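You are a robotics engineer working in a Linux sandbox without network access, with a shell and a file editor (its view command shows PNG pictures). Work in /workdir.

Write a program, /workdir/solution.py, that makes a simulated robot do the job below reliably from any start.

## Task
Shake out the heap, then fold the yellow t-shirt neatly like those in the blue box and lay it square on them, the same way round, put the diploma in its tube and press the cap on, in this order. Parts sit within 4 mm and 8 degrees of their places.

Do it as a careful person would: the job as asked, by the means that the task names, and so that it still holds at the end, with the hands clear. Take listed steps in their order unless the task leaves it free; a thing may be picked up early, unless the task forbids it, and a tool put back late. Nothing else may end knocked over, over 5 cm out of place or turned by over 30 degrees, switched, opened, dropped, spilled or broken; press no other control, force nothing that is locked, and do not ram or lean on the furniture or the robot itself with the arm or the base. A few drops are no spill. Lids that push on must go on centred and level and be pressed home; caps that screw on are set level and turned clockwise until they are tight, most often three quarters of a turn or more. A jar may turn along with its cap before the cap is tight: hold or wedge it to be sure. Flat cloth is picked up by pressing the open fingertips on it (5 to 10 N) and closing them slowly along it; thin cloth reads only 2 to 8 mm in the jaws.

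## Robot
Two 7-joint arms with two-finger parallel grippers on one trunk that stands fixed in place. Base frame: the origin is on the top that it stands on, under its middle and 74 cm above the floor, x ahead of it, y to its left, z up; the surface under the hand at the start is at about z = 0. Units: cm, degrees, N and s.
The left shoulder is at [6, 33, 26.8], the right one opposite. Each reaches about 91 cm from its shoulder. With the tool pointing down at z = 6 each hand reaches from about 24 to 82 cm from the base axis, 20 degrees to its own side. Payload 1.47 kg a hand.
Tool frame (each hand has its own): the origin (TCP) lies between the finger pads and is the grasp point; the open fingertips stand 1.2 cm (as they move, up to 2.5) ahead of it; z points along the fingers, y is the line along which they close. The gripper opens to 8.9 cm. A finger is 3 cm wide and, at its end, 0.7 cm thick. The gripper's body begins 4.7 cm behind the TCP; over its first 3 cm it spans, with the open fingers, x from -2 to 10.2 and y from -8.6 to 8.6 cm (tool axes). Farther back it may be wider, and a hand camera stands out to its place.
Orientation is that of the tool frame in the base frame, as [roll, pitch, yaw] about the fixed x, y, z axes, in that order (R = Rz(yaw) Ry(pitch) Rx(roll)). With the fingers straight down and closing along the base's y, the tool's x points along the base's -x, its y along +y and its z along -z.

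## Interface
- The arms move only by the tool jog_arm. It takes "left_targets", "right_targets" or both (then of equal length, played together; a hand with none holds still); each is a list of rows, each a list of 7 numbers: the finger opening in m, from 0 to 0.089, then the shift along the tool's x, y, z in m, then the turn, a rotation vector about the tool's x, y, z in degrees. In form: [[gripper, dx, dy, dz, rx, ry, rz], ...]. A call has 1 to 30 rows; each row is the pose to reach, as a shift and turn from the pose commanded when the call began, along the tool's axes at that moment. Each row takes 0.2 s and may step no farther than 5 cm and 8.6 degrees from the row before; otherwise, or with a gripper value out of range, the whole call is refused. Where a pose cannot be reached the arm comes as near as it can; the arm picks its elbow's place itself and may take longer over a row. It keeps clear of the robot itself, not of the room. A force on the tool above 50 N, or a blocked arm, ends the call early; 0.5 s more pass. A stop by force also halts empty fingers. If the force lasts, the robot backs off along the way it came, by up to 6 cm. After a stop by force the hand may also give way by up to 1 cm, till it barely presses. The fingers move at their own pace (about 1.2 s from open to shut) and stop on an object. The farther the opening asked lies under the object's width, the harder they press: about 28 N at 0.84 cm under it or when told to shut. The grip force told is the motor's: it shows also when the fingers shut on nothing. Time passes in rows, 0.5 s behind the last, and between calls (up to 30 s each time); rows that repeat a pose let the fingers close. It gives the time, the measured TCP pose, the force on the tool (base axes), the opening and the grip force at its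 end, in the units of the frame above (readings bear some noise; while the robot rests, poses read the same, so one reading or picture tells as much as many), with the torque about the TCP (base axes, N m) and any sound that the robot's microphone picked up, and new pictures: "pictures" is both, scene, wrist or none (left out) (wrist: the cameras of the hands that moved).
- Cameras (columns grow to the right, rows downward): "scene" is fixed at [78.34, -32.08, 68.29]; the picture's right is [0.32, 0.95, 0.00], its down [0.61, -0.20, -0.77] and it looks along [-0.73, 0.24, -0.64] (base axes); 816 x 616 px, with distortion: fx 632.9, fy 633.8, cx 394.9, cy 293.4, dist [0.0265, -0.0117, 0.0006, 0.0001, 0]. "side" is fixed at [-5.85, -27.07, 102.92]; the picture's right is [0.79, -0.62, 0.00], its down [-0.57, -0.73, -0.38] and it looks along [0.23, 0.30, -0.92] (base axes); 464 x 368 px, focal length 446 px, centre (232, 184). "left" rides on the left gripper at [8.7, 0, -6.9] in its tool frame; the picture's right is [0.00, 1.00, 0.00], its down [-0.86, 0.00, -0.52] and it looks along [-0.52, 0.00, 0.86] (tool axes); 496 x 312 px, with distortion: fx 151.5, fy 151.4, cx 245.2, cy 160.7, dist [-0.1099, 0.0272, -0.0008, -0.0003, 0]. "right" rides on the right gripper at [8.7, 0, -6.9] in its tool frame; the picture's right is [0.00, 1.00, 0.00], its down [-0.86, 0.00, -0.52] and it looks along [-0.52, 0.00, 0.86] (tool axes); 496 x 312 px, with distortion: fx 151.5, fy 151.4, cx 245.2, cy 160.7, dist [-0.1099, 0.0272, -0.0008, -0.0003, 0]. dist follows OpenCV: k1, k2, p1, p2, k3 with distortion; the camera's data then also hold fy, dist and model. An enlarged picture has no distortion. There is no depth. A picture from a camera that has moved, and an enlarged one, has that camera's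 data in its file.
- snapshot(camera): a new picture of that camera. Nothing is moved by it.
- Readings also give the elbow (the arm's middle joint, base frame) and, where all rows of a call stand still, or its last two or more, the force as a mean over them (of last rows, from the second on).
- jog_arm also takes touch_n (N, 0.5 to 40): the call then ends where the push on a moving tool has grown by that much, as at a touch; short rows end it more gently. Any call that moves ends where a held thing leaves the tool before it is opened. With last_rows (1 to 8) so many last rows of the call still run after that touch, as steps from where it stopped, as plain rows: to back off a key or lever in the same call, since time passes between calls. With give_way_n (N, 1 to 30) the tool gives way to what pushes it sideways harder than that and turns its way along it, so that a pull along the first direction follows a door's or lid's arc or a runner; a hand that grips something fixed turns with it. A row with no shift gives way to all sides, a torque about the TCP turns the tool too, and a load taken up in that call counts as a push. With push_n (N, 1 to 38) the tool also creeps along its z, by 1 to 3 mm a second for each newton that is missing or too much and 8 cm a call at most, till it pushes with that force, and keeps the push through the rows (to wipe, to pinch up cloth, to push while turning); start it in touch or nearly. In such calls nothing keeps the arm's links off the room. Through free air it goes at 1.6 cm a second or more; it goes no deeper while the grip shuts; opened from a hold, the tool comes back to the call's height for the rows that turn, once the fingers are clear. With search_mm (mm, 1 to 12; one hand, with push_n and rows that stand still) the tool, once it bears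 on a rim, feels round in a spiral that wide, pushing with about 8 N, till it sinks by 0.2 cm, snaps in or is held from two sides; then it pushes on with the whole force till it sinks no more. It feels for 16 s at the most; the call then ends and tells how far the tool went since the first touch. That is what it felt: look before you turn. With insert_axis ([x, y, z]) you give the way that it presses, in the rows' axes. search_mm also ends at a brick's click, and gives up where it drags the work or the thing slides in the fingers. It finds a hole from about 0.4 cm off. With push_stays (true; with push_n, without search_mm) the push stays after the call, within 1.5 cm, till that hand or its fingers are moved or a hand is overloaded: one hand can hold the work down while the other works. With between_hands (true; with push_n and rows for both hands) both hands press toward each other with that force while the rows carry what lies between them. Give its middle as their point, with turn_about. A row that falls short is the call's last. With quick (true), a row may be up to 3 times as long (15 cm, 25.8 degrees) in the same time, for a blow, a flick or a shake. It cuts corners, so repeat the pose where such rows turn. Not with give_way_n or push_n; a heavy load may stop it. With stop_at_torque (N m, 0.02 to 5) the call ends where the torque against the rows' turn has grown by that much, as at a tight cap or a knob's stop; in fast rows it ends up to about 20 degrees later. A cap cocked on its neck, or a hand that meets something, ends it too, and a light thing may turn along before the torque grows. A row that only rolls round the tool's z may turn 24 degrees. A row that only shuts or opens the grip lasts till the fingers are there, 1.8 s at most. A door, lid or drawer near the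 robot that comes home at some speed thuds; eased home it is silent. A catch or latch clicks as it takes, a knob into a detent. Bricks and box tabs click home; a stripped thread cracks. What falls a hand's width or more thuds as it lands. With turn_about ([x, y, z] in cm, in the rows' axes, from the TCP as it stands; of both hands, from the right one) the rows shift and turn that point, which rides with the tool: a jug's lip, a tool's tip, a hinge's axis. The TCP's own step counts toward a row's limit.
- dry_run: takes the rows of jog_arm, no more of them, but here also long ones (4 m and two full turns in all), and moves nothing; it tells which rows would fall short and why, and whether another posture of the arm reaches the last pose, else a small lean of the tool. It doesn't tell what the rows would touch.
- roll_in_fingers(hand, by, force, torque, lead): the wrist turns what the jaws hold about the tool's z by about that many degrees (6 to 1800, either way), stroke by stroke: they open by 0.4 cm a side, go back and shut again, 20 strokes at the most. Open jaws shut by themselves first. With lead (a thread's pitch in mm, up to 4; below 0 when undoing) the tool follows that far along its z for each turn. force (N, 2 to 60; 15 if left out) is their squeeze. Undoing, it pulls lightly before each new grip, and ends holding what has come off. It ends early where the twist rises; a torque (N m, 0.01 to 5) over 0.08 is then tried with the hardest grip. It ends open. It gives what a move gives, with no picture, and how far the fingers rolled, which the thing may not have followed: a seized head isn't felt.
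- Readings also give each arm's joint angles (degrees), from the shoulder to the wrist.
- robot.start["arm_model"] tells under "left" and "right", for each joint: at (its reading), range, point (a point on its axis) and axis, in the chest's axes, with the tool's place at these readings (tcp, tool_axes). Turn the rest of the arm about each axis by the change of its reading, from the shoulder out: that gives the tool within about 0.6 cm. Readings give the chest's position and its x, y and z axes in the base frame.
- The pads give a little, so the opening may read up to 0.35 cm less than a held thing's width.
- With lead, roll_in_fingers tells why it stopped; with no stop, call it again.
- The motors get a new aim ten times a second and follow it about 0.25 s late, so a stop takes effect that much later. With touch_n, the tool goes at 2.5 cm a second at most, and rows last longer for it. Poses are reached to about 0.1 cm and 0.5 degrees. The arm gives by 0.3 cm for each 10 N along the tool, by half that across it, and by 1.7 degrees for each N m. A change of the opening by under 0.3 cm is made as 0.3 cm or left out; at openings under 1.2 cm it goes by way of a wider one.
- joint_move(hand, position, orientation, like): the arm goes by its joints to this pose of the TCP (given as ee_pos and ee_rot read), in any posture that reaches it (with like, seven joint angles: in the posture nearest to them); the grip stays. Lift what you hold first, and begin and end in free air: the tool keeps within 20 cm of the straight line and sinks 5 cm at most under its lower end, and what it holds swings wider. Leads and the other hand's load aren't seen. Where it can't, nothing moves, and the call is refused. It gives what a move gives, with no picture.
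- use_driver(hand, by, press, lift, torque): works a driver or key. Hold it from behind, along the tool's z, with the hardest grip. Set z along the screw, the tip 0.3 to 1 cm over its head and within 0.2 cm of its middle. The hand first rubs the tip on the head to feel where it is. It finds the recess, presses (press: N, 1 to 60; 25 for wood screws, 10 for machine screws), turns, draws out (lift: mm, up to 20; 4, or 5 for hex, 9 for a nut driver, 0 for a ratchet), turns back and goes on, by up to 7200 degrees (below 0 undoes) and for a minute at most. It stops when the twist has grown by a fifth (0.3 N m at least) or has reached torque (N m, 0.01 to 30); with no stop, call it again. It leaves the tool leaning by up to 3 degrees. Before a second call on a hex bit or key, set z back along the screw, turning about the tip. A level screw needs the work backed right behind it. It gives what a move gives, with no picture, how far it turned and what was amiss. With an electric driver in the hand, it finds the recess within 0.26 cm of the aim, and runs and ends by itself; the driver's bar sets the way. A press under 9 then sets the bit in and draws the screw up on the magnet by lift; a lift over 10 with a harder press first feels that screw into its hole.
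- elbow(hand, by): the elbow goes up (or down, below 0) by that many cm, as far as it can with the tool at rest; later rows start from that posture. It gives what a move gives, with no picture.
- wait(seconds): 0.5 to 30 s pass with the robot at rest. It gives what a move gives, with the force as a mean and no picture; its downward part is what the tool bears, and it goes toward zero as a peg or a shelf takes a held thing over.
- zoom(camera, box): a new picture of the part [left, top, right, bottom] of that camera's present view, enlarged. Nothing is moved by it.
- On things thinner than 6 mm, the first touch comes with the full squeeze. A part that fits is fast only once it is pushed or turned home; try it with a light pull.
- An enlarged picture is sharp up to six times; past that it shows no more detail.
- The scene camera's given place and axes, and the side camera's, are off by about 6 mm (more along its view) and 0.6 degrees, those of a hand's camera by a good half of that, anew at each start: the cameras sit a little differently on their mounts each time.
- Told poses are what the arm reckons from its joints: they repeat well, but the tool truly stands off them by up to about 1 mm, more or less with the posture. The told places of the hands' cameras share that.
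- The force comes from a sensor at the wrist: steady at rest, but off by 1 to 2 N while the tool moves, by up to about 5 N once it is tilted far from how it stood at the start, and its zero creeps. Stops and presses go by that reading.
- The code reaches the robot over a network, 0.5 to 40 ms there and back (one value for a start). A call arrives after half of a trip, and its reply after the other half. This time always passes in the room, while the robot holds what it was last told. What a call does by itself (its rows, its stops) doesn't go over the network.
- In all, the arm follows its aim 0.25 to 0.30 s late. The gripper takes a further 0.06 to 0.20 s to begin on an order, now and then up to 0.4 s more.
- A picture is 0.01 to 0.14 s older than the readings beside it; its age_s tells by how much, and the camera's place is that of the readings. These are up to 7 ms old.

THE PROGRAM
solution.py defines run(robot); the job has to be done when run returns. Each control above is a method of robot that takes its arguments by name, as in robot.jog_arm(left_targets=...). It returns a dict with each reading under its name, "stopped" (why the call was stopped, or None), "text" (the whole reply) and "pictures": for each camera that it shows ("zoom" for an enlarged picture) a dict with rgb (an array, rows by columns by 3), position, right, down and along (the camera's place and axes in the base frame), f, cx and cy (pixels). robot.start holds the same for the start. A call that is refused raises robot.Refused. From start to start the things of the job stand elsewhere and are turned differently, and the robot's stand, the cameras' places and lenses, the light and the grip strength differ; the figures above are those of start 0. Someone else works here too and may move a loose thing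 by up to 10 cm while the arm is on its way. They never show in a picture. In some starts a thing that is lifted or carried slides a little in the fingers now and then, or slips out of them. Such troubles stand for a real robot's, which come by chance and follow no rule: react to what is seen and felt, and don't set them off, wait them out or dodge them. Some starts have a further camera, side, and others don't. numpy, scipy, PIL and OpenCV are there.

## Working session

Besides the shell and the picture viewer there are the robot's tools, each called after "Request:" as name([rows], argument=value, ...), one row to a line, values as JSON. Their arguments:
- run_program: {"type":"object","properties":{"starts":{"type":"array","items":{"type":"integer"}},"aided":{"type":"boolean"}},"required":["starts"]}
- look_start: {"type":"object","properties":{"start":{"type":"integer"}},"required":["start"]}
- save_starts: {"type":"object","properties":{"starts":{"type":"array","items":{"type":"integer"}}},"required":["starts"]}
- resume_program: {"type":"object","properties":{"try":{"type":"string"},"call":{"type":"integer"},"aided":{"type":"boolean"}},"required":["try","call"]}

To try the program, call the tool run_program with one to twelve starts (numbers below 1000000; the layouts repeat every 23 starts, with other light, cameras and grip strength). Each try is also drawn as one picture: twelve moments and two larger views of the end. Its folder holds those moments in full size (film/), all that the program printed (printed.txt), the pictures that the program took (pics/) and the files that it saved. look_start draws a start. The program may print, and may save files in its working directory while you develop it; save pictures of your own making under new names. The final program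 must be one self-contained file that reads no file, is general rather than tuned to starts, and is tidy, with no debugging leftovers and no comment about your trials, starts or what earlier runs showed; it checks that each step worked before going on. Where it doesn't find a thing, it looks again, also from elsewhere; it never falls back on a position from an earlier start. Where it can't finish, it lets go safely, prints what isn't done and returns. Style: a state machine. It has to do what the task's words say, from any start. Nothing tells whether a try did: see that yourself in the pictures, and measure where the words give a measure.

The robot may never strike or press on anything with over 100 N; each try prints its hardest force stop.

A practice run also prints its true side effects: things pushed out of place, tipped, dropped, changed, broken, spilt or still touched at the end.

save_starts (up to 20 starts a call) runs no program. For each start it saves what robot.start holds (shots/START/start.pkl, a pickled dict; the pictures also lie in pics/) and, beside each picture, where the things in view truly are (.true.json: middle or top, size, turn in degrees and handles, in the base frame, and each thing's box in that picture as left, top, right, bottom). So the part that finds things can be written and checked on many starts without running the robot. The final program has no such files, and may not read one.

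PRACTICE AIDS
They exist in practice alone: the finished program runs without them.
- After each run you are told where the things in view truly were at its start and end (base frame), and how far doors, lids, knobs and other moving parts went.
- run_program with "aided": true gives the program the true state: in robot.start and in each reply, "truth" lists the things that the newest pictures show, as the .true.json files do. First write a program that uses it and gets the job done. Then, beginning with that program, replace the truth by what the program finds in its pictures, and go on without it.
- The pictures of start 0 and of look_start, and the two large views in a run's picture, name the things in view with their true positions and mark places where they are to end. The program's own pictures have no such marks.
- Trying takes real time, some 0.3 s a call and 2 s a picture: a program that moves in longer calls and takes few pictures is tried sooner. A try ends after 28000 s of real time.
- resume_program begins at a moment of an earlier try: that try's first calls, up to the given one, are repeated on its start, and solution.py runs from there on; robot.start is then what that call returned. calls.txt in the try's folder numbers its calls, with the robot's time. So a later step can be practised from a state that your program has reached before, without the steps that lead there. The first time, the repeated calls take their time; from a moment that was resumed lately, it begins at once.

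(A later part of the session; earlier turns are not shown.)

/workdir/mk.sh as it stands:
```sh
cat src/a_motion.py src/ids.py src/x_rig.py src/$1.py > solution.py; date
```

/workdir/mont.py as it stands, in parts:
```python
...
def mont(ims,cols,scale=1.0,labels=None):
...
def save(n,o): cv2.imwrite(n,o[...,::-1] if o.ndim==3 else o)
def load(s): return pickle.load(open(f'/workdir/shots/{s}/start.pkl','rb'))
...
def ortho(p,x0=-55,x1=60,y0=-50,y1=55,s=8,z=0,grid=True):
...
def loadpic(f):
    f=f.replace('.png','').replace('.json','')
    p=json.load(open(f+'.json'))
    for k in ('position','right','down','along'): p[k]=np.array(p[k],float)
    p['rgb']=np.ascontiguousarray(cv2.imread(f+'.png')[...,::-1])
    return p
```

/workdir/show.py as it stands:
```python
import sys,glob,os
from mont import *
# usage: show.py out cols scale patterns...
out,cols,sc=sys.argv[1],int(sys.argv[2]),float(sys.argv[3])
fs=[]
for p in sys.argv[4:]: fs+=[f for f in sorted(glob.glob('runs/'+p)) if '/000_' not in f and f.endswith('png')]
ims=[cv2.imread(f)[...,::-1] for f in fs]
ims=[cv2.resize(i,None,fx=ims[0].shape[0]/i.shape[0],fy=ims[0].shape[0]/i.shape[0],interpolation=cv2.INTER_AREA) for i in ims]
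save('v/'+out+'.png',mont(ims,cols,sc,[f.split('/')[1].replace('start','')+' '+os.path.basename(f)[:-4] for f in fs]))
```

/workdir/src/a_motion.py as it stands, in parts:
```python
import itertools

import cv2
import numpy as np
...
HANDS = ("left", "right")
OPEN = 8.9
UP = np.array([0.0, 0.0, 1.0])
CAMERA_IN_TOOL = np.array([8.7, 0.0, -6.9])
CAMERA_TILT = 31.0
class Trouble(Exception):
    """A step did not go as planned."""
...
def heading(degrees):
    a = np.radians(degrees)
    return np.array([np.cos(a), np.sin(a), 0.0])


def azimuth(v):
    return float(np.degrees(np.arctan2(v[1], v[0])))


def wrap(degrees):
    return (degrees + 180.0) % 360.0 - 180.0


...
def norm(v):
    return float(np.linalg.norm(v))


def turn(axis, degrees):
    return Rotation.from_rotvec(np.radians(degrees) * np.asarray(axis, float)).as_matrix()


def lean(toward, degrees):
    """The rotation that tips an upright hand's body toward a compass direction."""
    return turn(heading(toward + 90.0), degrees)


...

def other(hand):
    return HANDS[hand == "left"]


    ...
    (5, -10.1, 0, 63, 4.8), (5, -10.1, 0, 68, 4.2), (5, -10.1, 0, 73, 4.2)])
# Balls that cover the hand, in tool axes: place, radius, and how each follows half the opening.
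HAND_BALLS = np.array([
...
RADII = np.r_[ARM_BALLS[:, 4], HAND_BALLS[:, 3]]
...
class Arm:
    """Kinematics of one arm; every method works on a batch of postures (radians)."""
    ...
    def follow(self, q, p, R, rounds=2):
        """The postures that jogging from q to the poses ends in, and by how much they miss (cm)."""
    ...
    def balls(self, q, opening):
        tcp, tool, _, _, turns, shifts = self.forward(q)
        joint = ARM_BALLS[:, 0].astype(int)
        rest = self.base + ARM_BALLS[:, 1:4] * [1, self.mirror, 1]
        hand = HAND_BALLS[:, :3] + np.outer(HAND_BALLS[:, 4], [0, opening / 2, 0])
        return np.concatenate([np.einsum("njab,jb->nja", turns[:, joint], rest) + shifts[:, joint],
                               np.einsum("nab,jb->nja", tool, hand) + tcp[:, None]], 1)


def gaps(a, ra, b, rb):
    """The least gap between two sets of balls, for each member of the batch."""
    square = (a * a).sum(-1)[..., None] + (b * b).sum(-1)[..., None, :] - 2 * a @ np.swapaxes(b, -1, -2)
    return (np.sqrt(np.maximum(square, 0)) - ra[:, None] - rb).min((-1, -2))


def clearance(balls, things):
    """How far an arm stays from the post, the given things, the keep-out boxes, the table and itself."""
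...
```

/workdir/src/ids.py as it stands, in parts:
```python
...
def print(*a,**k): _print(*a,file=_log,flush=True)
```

View /workdir/start0/pics/000_scene.png

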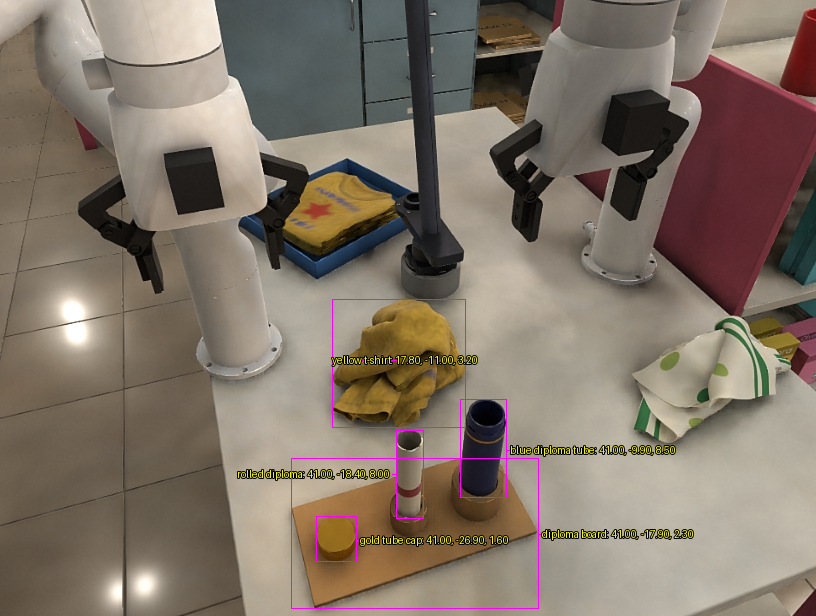

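View /workdir/start0/pics/000_side.png

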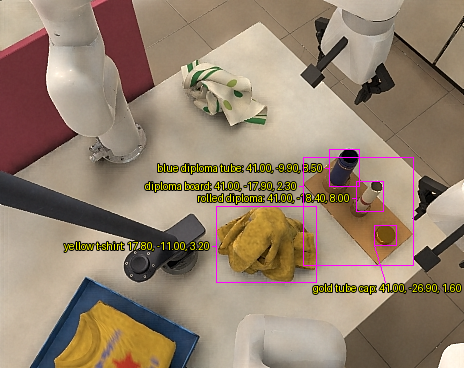

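```bash
cd /workdir && ls runs/008_start1/pics runs/008_start1/film && cat runs/008_start1/log.txt | cut -c1-220 && cat runs/008_start1/calls.txt | cut -c1-150 && python show.py a 3 1.2 '008_start*/pics/*zoom.png'
```

```text
runs/008_start1/film:
00_0s.png
01_9s.png
02_14s.png
03_20s.png
04_20s.png
05_26s.png
06_34s.png
07_39s.png
08_41s.png
09_46s.png
10_53s.png
11_57s.png

runs/008_start1/pics:
000_left.json
000_left.png
000_right.json
000_right.png
000_scene.json
000_scene.png
000_side.json
000_side.png
005_left.json
005_left.png
005_right.json
005_right.png
010_scene.json
010_scene.png
011_side.json
011_side.png
016_left.json
016_left.png
017_right.json
017_right.png
020_left.json
020_left.png
020_right.json
020_right.png
024_scene.json
024_scene.png
025_side.json
025_side.png
032_right.json
032_right.png
033_zoom.json
033_zoom.png
034_side.json
034_side.png
[4.3|4] jm r:[30.0, -25.0, 30.0] F[-0.1, -0.1, -0.2] w8.89 g0.0  
[8.7|8] jm l:[30.0, 3.0, 30.0] F[0.0, 0.1, -0.1] w8.89 g0.1  
[11.0|17] down l:[12.5, -4.1, 3.1] F[-0.5, 0.2, 0.3] w3.98 g0.1 r:[22.5, -20.4, 3.2] F[-0.1, 0.0, 3.6] w4.02 g0.9  
[14.0|49] press r:[22.6, -20.3, 3.2] F[-0.3, 0.7, 6.1] w0.51 g27.7 l:[12.5, -4.3, 3.0] F[0.6, -1.2, 5.6] w0.47 g27.9  
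[16.8|83] lift l:[30.9, 8.9, 43.7] F[-0.9, 0.1, -1.2] w0.43 g27.7 r:[31.1, -19.0, 43.7] F[-0.3, 0.0, -0.3] w0.51 g28.2  
[19.5|102] stretch l:[31.0, 13.2, 43.9] F[-0.7, -2.5, -1.4] w0.43 g28.0 r:[31.0, -23.2, 43.9] F[-0.3, 2.3, -0.3] w0.51 g27.7 stopped in row 6 (left hand): the force on the tool changed by as much as was asked; the c 
   truth [[32.6, -19.9, 14.6], [28.0, 9.1, 15.8], [31.1, 13.3, 40.9], [30.0, -23.4, 40.9]] neck [27.5, -7.8, 32.1] open 0.17 top 44.4
[23.7|138] lay l:[20.0, 16.6, 9.0] F[-0.5, -0.6, -1.0] w0.43 g28.1 r:[19.8, -18.6, 9.1] F[-0.2, 0.8, 0.0] w0.51 g27.7  
[25.9|148] open l:[20.0, 16.7, 9.0] F[-0.5, 0.1, -1.1] w4.06 g0.0 r:[19.9, -18.6, 9.1] F[-0.1, 0.1, 0.3] w4.02 g0.0  
[27.8|152] up l:[29.9, 8.0, 24.1] F[-0.3, 0.1, 0.1] w4.06 g0.1 r:[26.0, -16.0, 24.0] F[0.1, -0.4, 0.0] w4.02 g0.0  
   truth [[35.0, -16.3, 1.6], [32.0, 13.0, 0.2], [16.0, 19.2, 0.2], [18.1, -20.7, 0.3]] neck [19.4, -3.9, 0.2] open 0.52 top 4.3
[33.6|160] down l:[30.8, 11.8, 2.8] F[0.0, 0.1, 0.0] w4.06 g0.6 r:[33.9, -14.9, 3.1] F[-3.5, 1.4, 8.6] w4.1 g1.4  
[35.7|176] press l:[31.0, 11.6, 2.7] F[-0.4, -1.2, 6.9] w0.35 g27.8 r:[34.0, -14.9, 3.2] F[-0.3, 2.7, 6.9] w0.23 g28.0  
[38.7|199] lift l:[33.1, 10.0, 47.7] F[-0.3, 0.0, -0.4] w0.31 g27.9 r:[33.4, -14.0, 47.6] F[-0.2, 0.0, -0.3] w0.23 g27.6  
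[40.8|213] stretch l:[33.1, 12.8, 47.9] F[-0.2, -1.6, -0.4] w0.35 g28.2 r:[33.1, -16.8, 48.0] F[0.0, 1.9, -0.2] w0.23 g28.3 stopped in row 5 (left hand): the force on the tool changed by as much as was asked; the c 
   truth [[34.2, -17.0, 45.7], [34.1, 12.9, 45.4], [34.3, 16.0, 15.5], [34.8, -19.2, 14.0]] neck [31.2, -0.1, 6.5] open 0.19 top 47.3
[46.5|257] lay l:[38.0, 16.1, 45.0] F[-0.3, -0.2, -1.1] w0.31 g28.3 r:[12.1, 16.0, 44.8] F[0.3, 0.0, -0.2] w0.23 g27.8  
[51.4|301] lay l:[34.0, -14.0, 5.0] F[0.1, 0.1, 0.7] w0.31 g28.1 r:[8.0, -13.9, 4.8] F[0.2, -0.3, 0.4] w0.23 g28.5  
[52.8|310] open l:[33.9, -13.9, 5.0] F[0.0, -0.1, 0.5] w3.04 g0.1 r:[8.0, -13.9, 4.9] F[-0.3, -0.1, 0.4] w3.04 g0.1  
[56.9|324] up l:[44.2, 23.9, 30.1] F[-0.2, -0.1, 0.0] w3.04 g0.1 r:[21.2, -4.4, 41.0] F[0.0, 0.2, -0.2] w8.89 g0.1  
   truth [[6.3, -16.1, 0.8], [36.5, -16.8, 2.0], [40.2, 12.3, 0.2], [7.2, 12.4, 0.1]] neck [26.3, 19.8, 0.2] open 0.83 top 4.1
[56.9|328] end l:[44.2, 23.9, 30.1] F[-0.2, -0.1, 0.0] w3.04 g0.1 r:[21.2, -4.4, 41.0] F[0.0, 0.2, -0.2] w8.89 g0.1  
1 4.3 s joint_move
2 8.7 s joint_move
3 11.0 s jog_arm
4 14.0 s jog_arm
5 16.8 s jog_arm
6 19.5 s jog_arm
7 19.5 s snapshot
8 19.5 s snapshot
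9 23.7 s jog_arm
10 25.9 s jog_arm
11 27.8 s jog_arm
12 27.8 s snapshot
13 27.8 s snapshot
14 33.6 s jog_arm
15 35.7 s jog_arm
16 38.7 s jog_arm
17 40.8 s jog_arm
18 40.8 s snapshot
19 40.8 s snapshot
20 46.5 s jog_arm
21 51.4 s jog_arm
22 52.8 s jog_arm
23 56.9 s jog_arm
24 56.9 s snapshot
25 56.9 s zoom
26 56.9 s snapshot
```

View /workdir/v/a.png

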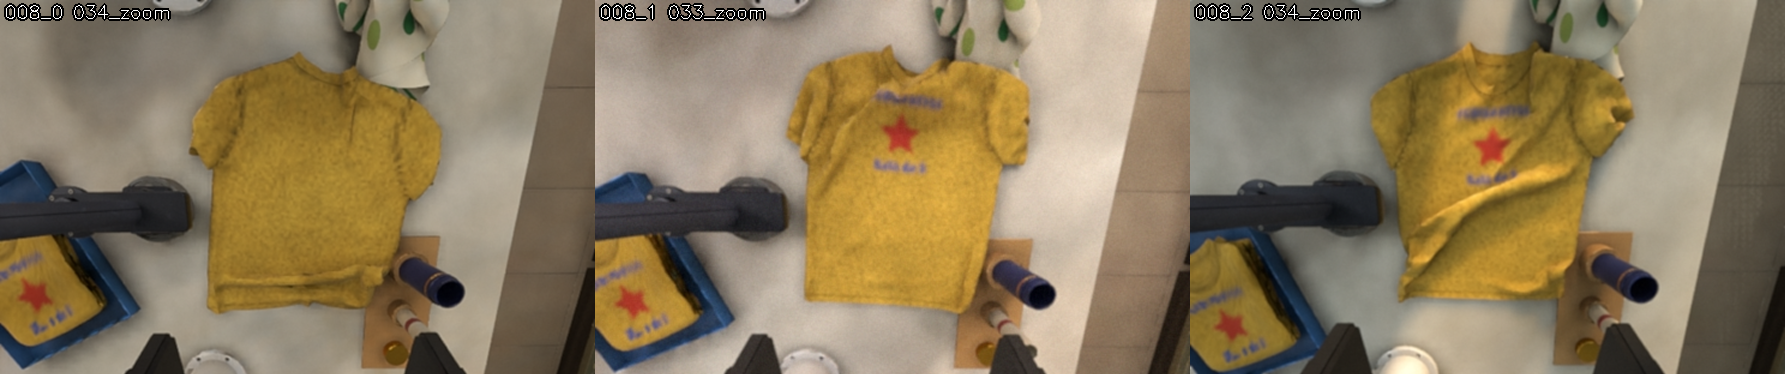

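View /workdir/runs/008_start1/film.png

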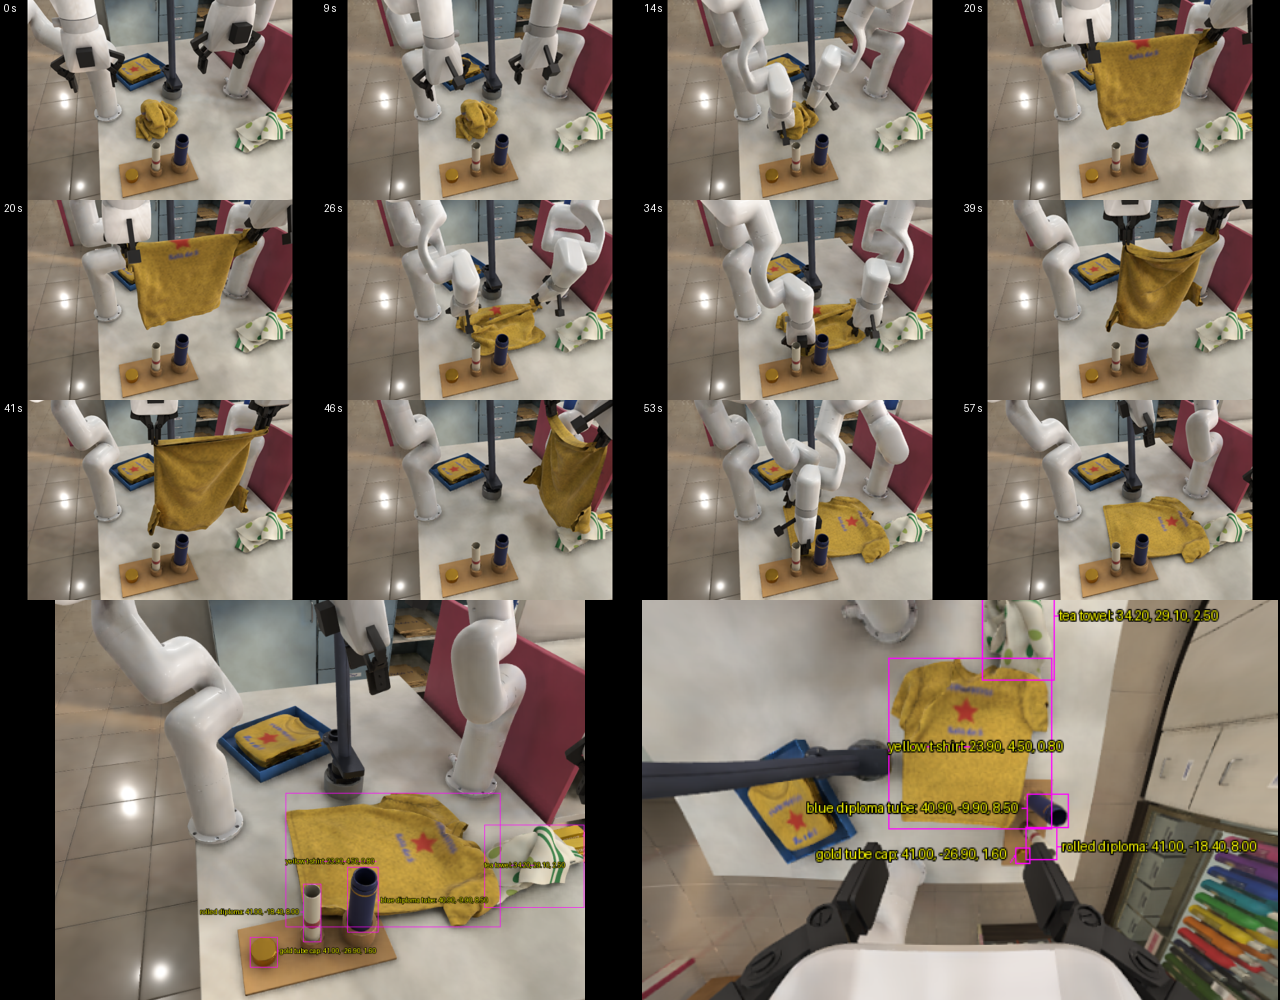

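```bash
cd /workdir && cat > o.py <<'E'
import sys,glob,os
from mont import *
# o.py out cols s x0 x1 y0 y1 z globs
out,cols,s=sys.argv[1],int(sys.argv[2]),float(sys.argv[3]);x0,x1,y0,y1,z=map(float,sys.argv[4:9])
fs=[]
for p in sys.argv[9:]: fs+=[f for f in sorted(glob.glob('runs/'+p)) if '/000_' not in f and f.endswith('png')]
save('v/'+out+'.png',mont([ortho(loadpic(f),x0,x1,y0,y1,s,z) for f in fs],cols,1,[f.split('/')[1].replace('start','')+' '+os.path.basename(f)[:-4] for f in fs]))
E
python o.py a 2 12 -5 50 -30 32 0.4 '008_start[01]/pics/*zoom.png'
```

```text
(no output)
```

View /workdir/v/a.png

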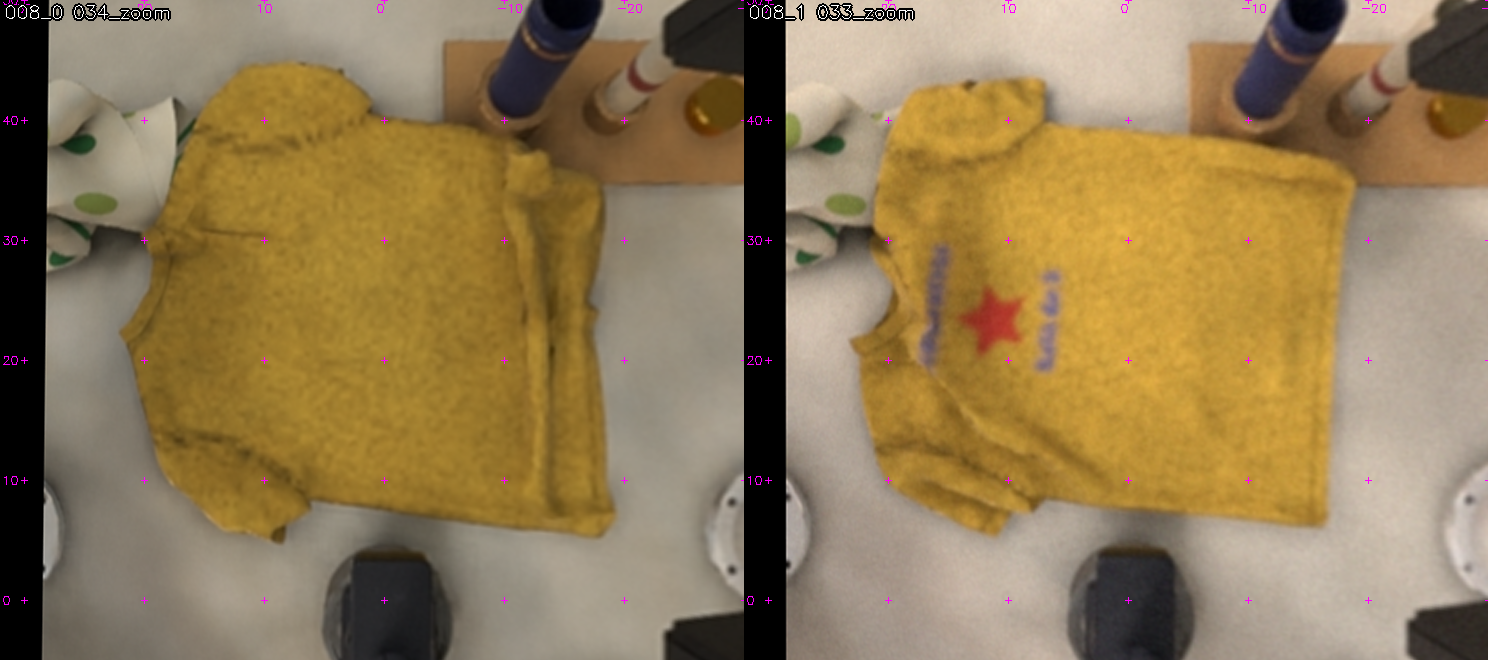

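```bash
cd /workdir && python -c "
from mont import *
s=load(0)
for h in ('left','right'): print(s['arm_model'][h]['range'])
print(s.keys())
import json
for k in range(23):
    T=json.load(open(f'shots/{k}/pics/000_side.true.json'))
    T=T if isinstance(T,list) else T.get('things',T)
    if k==0: print(T)
    print(k,[(t['name'][:8],t.get('middle',t.get('center')),t.get('turn',t.get('yaw'))) for t in T if 'box' in t['name'] or 'folded' in t['name']])
"; ls shots/0 shots/0/pics
```

```text
[[-175.0, 175.0], [-116.0, 118.0], [-175.0, 175.0], [-3.0, 181.0], [-175.0, 175.0], [-95.0, 178.0], [-175.0, 175.0]]
[[-175.0, 175.0], [-116.0, 118.0], [-175.0, 175.0], [-3.0, 181.0], [-175.0, 175.0], [-95.0, 178.0], [-175.0, 175.0]]
dict_keys(['stopped', 'text', 'clock', 'left_ee_pos', 'left_ee_rot', 'left_force', 'left_torque', 'left_width', 'left_grasp_force', 'left_joint angles', 'left_elbow', 'right_ee_pos', 'right_ee_rot', 'right_force', 'right_torque', 'right_width', 'right_grasp_force', 'right_joint angles', 'right_elbow', 'chest position', 'chest axes', 'pictures', 'arm_model'])
[{'name': 'yellow t-shirt', 'centre': [17.8, -11.0, 3.2], 'corners': [[22.5, -22.7, 0.8], [27.6, -15.4, 0.2], [10.7, -1.0, 0.4], [7.7, -5.9, 0.4]], 'top_z': 11.1, 'own_corners': [[9.9, -11.5, 0.2], [17.1, -10.6, 0.1], [22.7, -20.8, 0.1], [12.3, -3.3, 0.1]], 'lies_open': 0.2, 'neck': [26.2, -13.2, 0.5], 'box': [216, 206, 316, 282]}, {'name': 'rolled diploma', 'centre': [41.0, -18.4, 8.0], 'size': [2.7, 2.7, 14.8], 'yaw': 0.0, 'tilt': 0, 'foot_top_z': [0.6, 15.4], 'box': [356, 181, 383, 211]}, {'name': 'gold tube cap', 'centre': [41.0, -26.9, 1.6], 'size': [4.4, 4.4, 1.9], 'yaw': 0.0, 'tilt': 0, 'foot_top_z': [0.6, 2.5], 'box': [374, 225, 396, 245]}, {'name': 'blue diploma tube', 'centre': [41.0, -9.9,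 8.5], 'size': [4.2, 4.2, 15.7], 'yaw': 0.0, 'tilt': 0, 'foot_top_z': [0.6, 16.3], 'box': [329, 149, 359, 186]}, {'name': 'diploma board', 'centre': [41.0, -17.9, 2.3], 'size': [12.0, 26.0, 4.6], 'yaw': 0.0, 'tilt': 0, 'foot_top_z': [0.0, 4.6], 'box': [303, 157, 413, 265]}]
0 []
1 []
2 []
3 []
4 []
5 []
6 []
7 []
8 []
9 []
10 []
11 []
12 []
13 []
14 []
15 []
16 []
17 []
18 []
19 []
20 []
21 []
22 []
shots/0:
pics
start.pkl

shots/0/pics:
000_left.json
000_left.png
000_left.true.json
000_right.json
000_right.png
000_right.true.json
000_scene.json
000_scene.png
000_scene.true.json
000_side.json
000_side.png
000_side.true.json
```

```bash
cd /workdir && python -c "
import json,glob
for k in range(40):
    D={}
    for f in glob.glob(f'shots/{k}/pics/*.true.json'):
        for t in json.load(open(f)):
            if 'box' in t['name'] or 'folded' in t['name']: D[(t['name'],t['centre'][2])]=t
    if k==3: print(D)
    print(k,[(t['name'][:4],t['centre'],t.get('size'),t.get('yaw')) for t in D.values()])
"
python - <<'E'
from mont import *
ims=[];L=[]
for k in (3,10,11,14,17,18,20,21):
    ims.append(ortho(load(k)['pictures']['scene'],-45,-3,-35,8,10,4.5));L.append(k)
save('v/a.png',mont(ims,4,1,L))
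E
```

```text
Traceback (most recent call last):
  File "<string>", line 7, in <module>
    if 'box' in t['name'] or 'folded' in t['name']: D[(t['name'],t['centre'][2])]=t
                ~^^^^^^^^
TypeError: string indices must be integers, not 'str'
```

View /workdir/v/a.png

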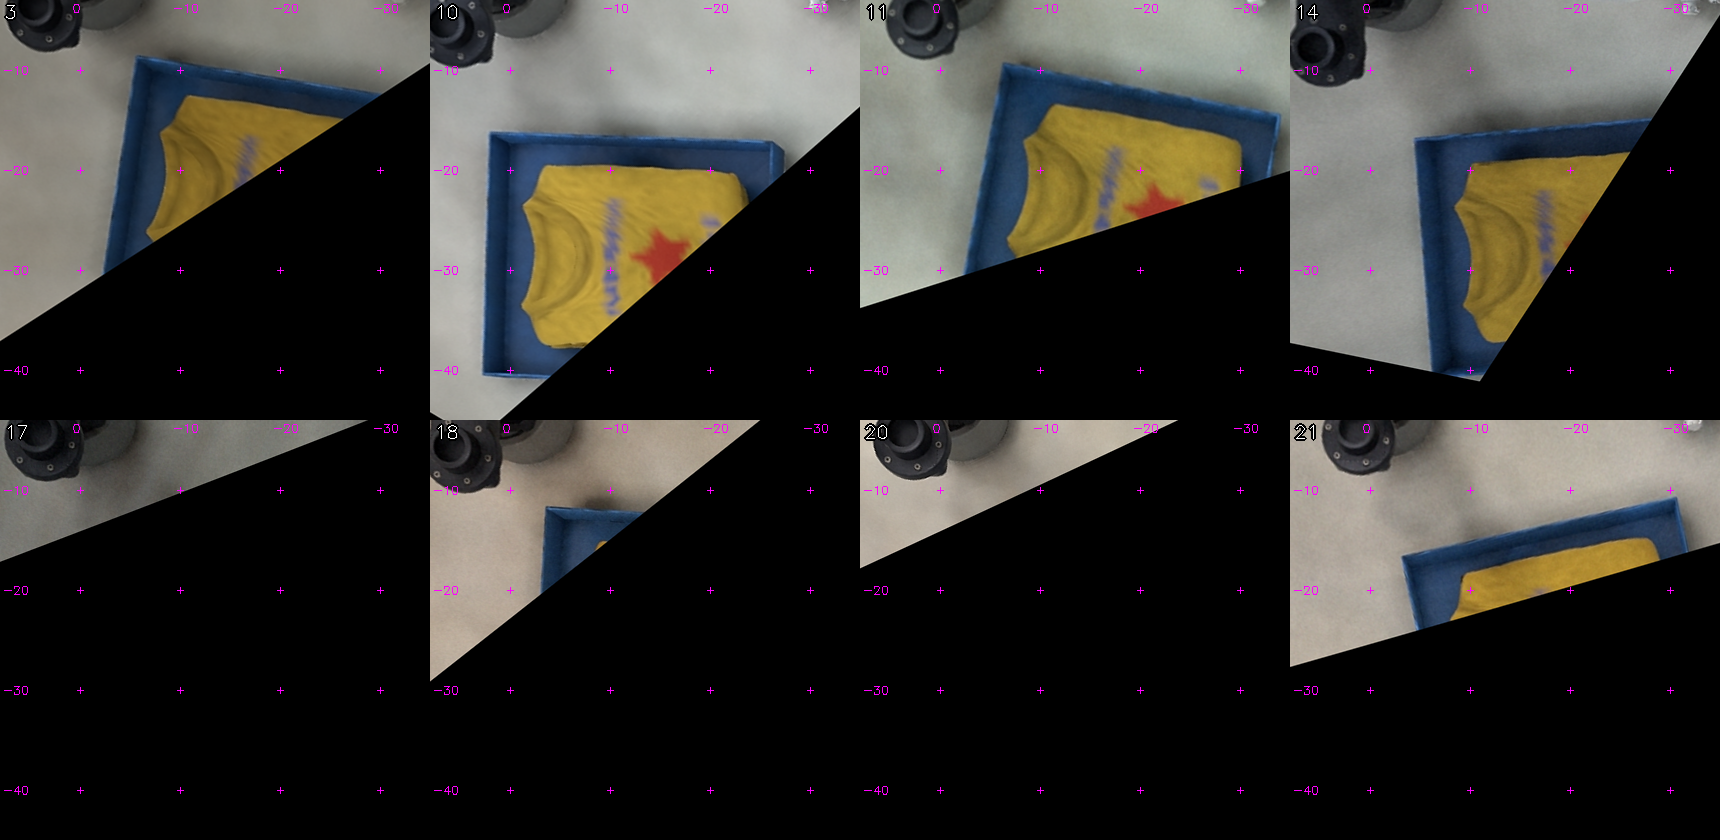

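```bash
cd /workdir && python -c "
import json,glob
for k in range(40):
    D={}
    for f in glob.glob(f'shots/{k}/pics/*.true.json'):
        for t in json.load(open(f))['things']:
            if 'box' in t['name'] or 'folded' in t['name']: D[(t['name'],t['centre'][2])]=t
    if k==0: print(D)
    print(k,[(t['name'][:4],t['centre'],t.get('size'),t.get('yaw')) for t in D.values() if t['centre'][2]>1.5])
"
```

```text
{}
0 []
1 []
2 []
3 []
4 []
5 []
6 []
7 []
8 []
9 []
10 []
11 []
12 []
13 []
14 []
15 []
16 []
17 []
18 []
19 []
20 []
21 []
22 []
23 []
24 []
25 []
26 []
27 []
28 []
29 []
30 []
31 []
32 []
33 []
34 []
35 []
36 []
37 []
38 []
39 []
```

```bash
cd /workdir && python - <<'E'
s=open('src/a_motion.py').read()
a=s.index("# Balls that cover the hand");b=s.index("RADII =")
s=s[:a]+'''# Balls that cover the hand, in tool axes: place, radius, and how each follows the opening.
HAND_BALLS = np.array([
    (0, 2.3, -6.3, 3.6, 0), (0, -2.3, -6.3, 3.6, 0), (0, 1.9, -11, 4.1, 0), (0, -1.9, -11, 4.1, 0),
    (0, 0, -16.5, 5.3, 0), (9.2, 0, -7.8, 2.4, 0), (5.5, 0, -10, 1.8, 0), (-3.6, 0, -10, 2.9, 0),
    (0, 3.8, -4.7, 2.0, 0.33), (0, -3.8, -4.7, 2.0, -0.33), (0, 0.8, -1.5, 1.7, 0.5), (0, -0.8, -1.5, 1.7, -0.5)])
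'''+s[b:]
s=s.replace("import itertools\n","import itertools\nfrom dataclasses import dataclass\n")
s=s.replace("OPEN = 8.9\n","OPEN = 8.9\nFINGERTIP = 2.4\n")
s=s.replace("[0, opening / 2, 0]","[0, opening, 0]")
s=s.replace('''def other(hand):''','''def frames(poses):
    """TCP places and tool axes of poses (fingertip x, y, z, camera side, lean x, lean y, opening)."""
    tilt = Rotation.from_rotvec(np.c_[-poses[:, 5], poses[:, 4], np.zeros(len(poses))], degrees=True)
    R = (tilt * Rotation.from_rotvec(np.outer(poses[:, 3], UP), degrees=True)).as_matrix() * [1, -1, -1]
    return poses[:, :3] - FINGERTIP * R[:, :, 2], R


def other(hand):''')
open('src/a_motion.py','w').write(s)
E
cat > src/b_hands.py <<'E'


# ---------------------------------------------------------------- moving the hands

@dataclass
class Goal:
    """Where the lowest point of the fingertips is to go, and how freely the hand may stand there."""
    tip: np.ndarray
    opening: float = None
    sides: tuple = ()       # compass directions that the hand's camera side may take
    spin: float = 0.0       # without sides: the turn since the goal before
    play: float = 0.0       # how far the hand may be turned off that
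    tilt: tuple = (0, 0)    # the wished lean of the hand's body
    give: float = 36.0      # how far the lean may differ from that
    level: float = 0.0      # how much it matters that both fingertips are equally high


@dataclass
class Branch:
    """One hand's way so far in a search."""
    q: np.ndarray
    poses: list
    side: float
    cost: float = 0.0
    room: float = 99.0
    balls: np.ndarray = None


LEANS = np.array([(0, 0)] + [r * heading(a)[:2] for r in (0.45, 1.0) for a in range(0, 360, 45)])


def crowding(room):
    return 2 * np.maximum(0, 3 - room) ** 2 + 60 * np.maximum(0, 1 - room)


class Hands:
    """Plans and plays the motions of both hands and keeps the newest readings."""

    def __init__(self, robot):
        self.robot = robot
        self.last = robot.start
        self.arms = {hand: Arm(robot.start, hand) for hand in HANDS}
        self.opening = {hand: min(OPEN, self.width(hand)) for hand in HANDS}
        self.things = np.zeros((0, 4))

    def width(self, hand):
        return self.last[hand + "_width"]

    def force(self, hand):
        return np.array(self.last[hand + "_force"], float)

    def joints(self, hand):
        return np.radians(self.last[hand + "_joint angles"])

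    def frame(self, hand):
        return (np.array(self.last[hand + "_ee_pos"], float),
                Rotation.from_euler("xyz", self.last[hand + "_ee_rot"], degrees=True).as_matrix())

    def pose(self, hand):
        p, R = self.frame(hand)
        toward, angle = azimuth(-R[:, 2]), np.degrees(np.arctan2(norm(R[:2, 2]), -R[2, 2]))
        side = azimuth(lean(toward, -angle) @ R[:, 0])
        return np.r_[p + FINGERTIP * R[:, 2], side, angle * heading(toward)[:2], self.opening[hand]]

    def tip(self, hand):
        return self.pose(hand)[:3]

    def choices(self, hand, branch, goal):
        """The poses that meet a goal, with the camera side that each stands for and its cost."""
        arm, before = self.arms[hand], branch.poses[-1]
        twist = -arm.mirror * np.degrees(branch.q[6]) - wrap(azimuth(goal.tip - arm.base) - azimuth(before[:3] - arm.base))
        sides = [before[3] + wrap(twist + side - before[3]) - twist for side in goal.sides] or [branch.side + goal.spin]
        opening = before[6] if goal.opening is None else goal.opening
        found = []
        for side, off in itertools.product(sides, (0, -0.5, 0.5, -1, 1) if goal.play else (0,)):
            yaw = side + off * goal.play
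            for share in (LEANS if goal.give else LEANS[:1]) @ turn(UP, yaw)[:2, :2].T:
                found.append((*goal.tip, yaw, *(goal.tilt[:2] + goal.give * share), opening,
                              side, 3 * off ** 2 + 4 * share @ share))
        poses, sides, cost = np.split(np.array(found), [7, 8], axis=1)
        slope = np.abs(frames(poses)[1][:, 2])
        poses[:, 2] += 1.5 * slope[:, 0] + (opening / 2 + 0.6) * slope[:, 1]
        change = (((poses - before)[:, 3:6] / [130, 45, 45]) ** 2).sum(1)
        return poses, sides[:, 0], cost[:, 0] + change + goal.level * (10 * slope[:, 1]) ** 2

    def extend(self, hand, branches, goal):
        """For each branch, its best few continuations to the goal."""
        arm = self.arms[hand]
        if goal is None:
            return [[Branch(b.q, b.poses + b.poses[-1:], b.side, b.cost, b.room, arm.balls(b.q[None], b.poses[-1][6]))]
                    for b in branches]
        poses, sides, cost = map(np.concatenate, zip(*(self.choices(hand, b, goal) for b in branches)))
        parent = np.repeat(np.arange(len(branches)), len(poses) // len(branches))
        first = np.array([b.poses[-1] for b in branches])[parent]
        q = np.array([b.q for b in branches])[parent]
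        steps = int(np.clip(np.ceil((np.abs(poses - first)[:, :6] / [4, 4, 5, 25, 15, 15]).max()), 1, 14))
        balls, room = [], np.full(len(poses), 99.0)
        for share in np.arange(1, steps + 1) / steps:
            q, miss = arm.follow(q, *frames(first + share * (poses - first)))
            balls.append(arm.balls(q, poses[0, 6]))
            room = np.min([room, clearance(balls[-1], self.things), 3.3 - 2 * miss], axis=0)
        cost = cost + crowding(room)
        grown = []
        for i, b in enumerate(branches):
            best = [k for side in np.unique(sides[parent == i])
                    for k in sorted(np.flatnonzero((parent == i) & (sides == side)), key=cost.__getitem__)[:14]]
            grown.append([Branch(q[k], b.poses + [poses[k]], sides[k], b.cost + cost[k], min(b.room, room[k]),
                                 np.array([step[k] for step in balls])) for k in best])
        return grown

    def plan(self, *legs):
        """Poses that take the hands through the legs ({hand: Goal}) clear of everything known."""
        beam = [(0.0, 99.0, *(Branch(self.joints(h), [self.pose(h)], self.pose(h)[3]) for h in HANDS))]
        for leg in legs:
            grown = []
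            for i, hand in enumerate(HANDS):
                distinct = {id(state[2 + i]): state[2 + i] for state in beam}
                grown.append(dict(zip(distinct, self.extend(hand, list(distinct.values()), leg.get(hand)))))
            kinds = {}
            for shared, room, left, right in beam:
                lefts, rights = grown[0][id(left)], grown[1][id(right)]
                a, b = (np.array([branch.balls[:, FOREARM] for branch in group], np.float32) for group in (lefts, rights))
                apart = gaps(a[:, None], RADII[FOREARM], b[None], RADII[FOREARM]).min(-1)
                for (i, j), cost in np.ndenumerate(shared + crowding(apart)):
                    kind = round(lefts[i].side), round(rights[j].side)
                    kinds.setdefault(kind, []).append((cost, min(room, apart[i, j]), lefts[i], rights[j]))
            beam = [state for states in kinds.values()
                    for state in sorted(states, key=self.total)[:max(1, 6 // len(kinds))]]
            beam = sorted(beam, key=self.total)[:8]
        _, room, left, right = beam[0]
        self.info = (round(self.total(beam[0]), 1), round(float(room), 1), round(left.room, 1), round(right.room, 1))  # DEV
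        if min(room, left.room, right.room) < 0.2:
            raise Trouble("no clear way for the arms")
        return [{h: b.poses[i + 1] for h, b in zip(HANDS, (left, right)) if h in leg} for i, leg in enumerate(legs)], \
            {"left": left.poses[0], "right": right.poses[0]}

    @staticmethod
    def total(state):
        return state[0] + state[2].cost + state[3].cost
E
```

```text
(no output)
```

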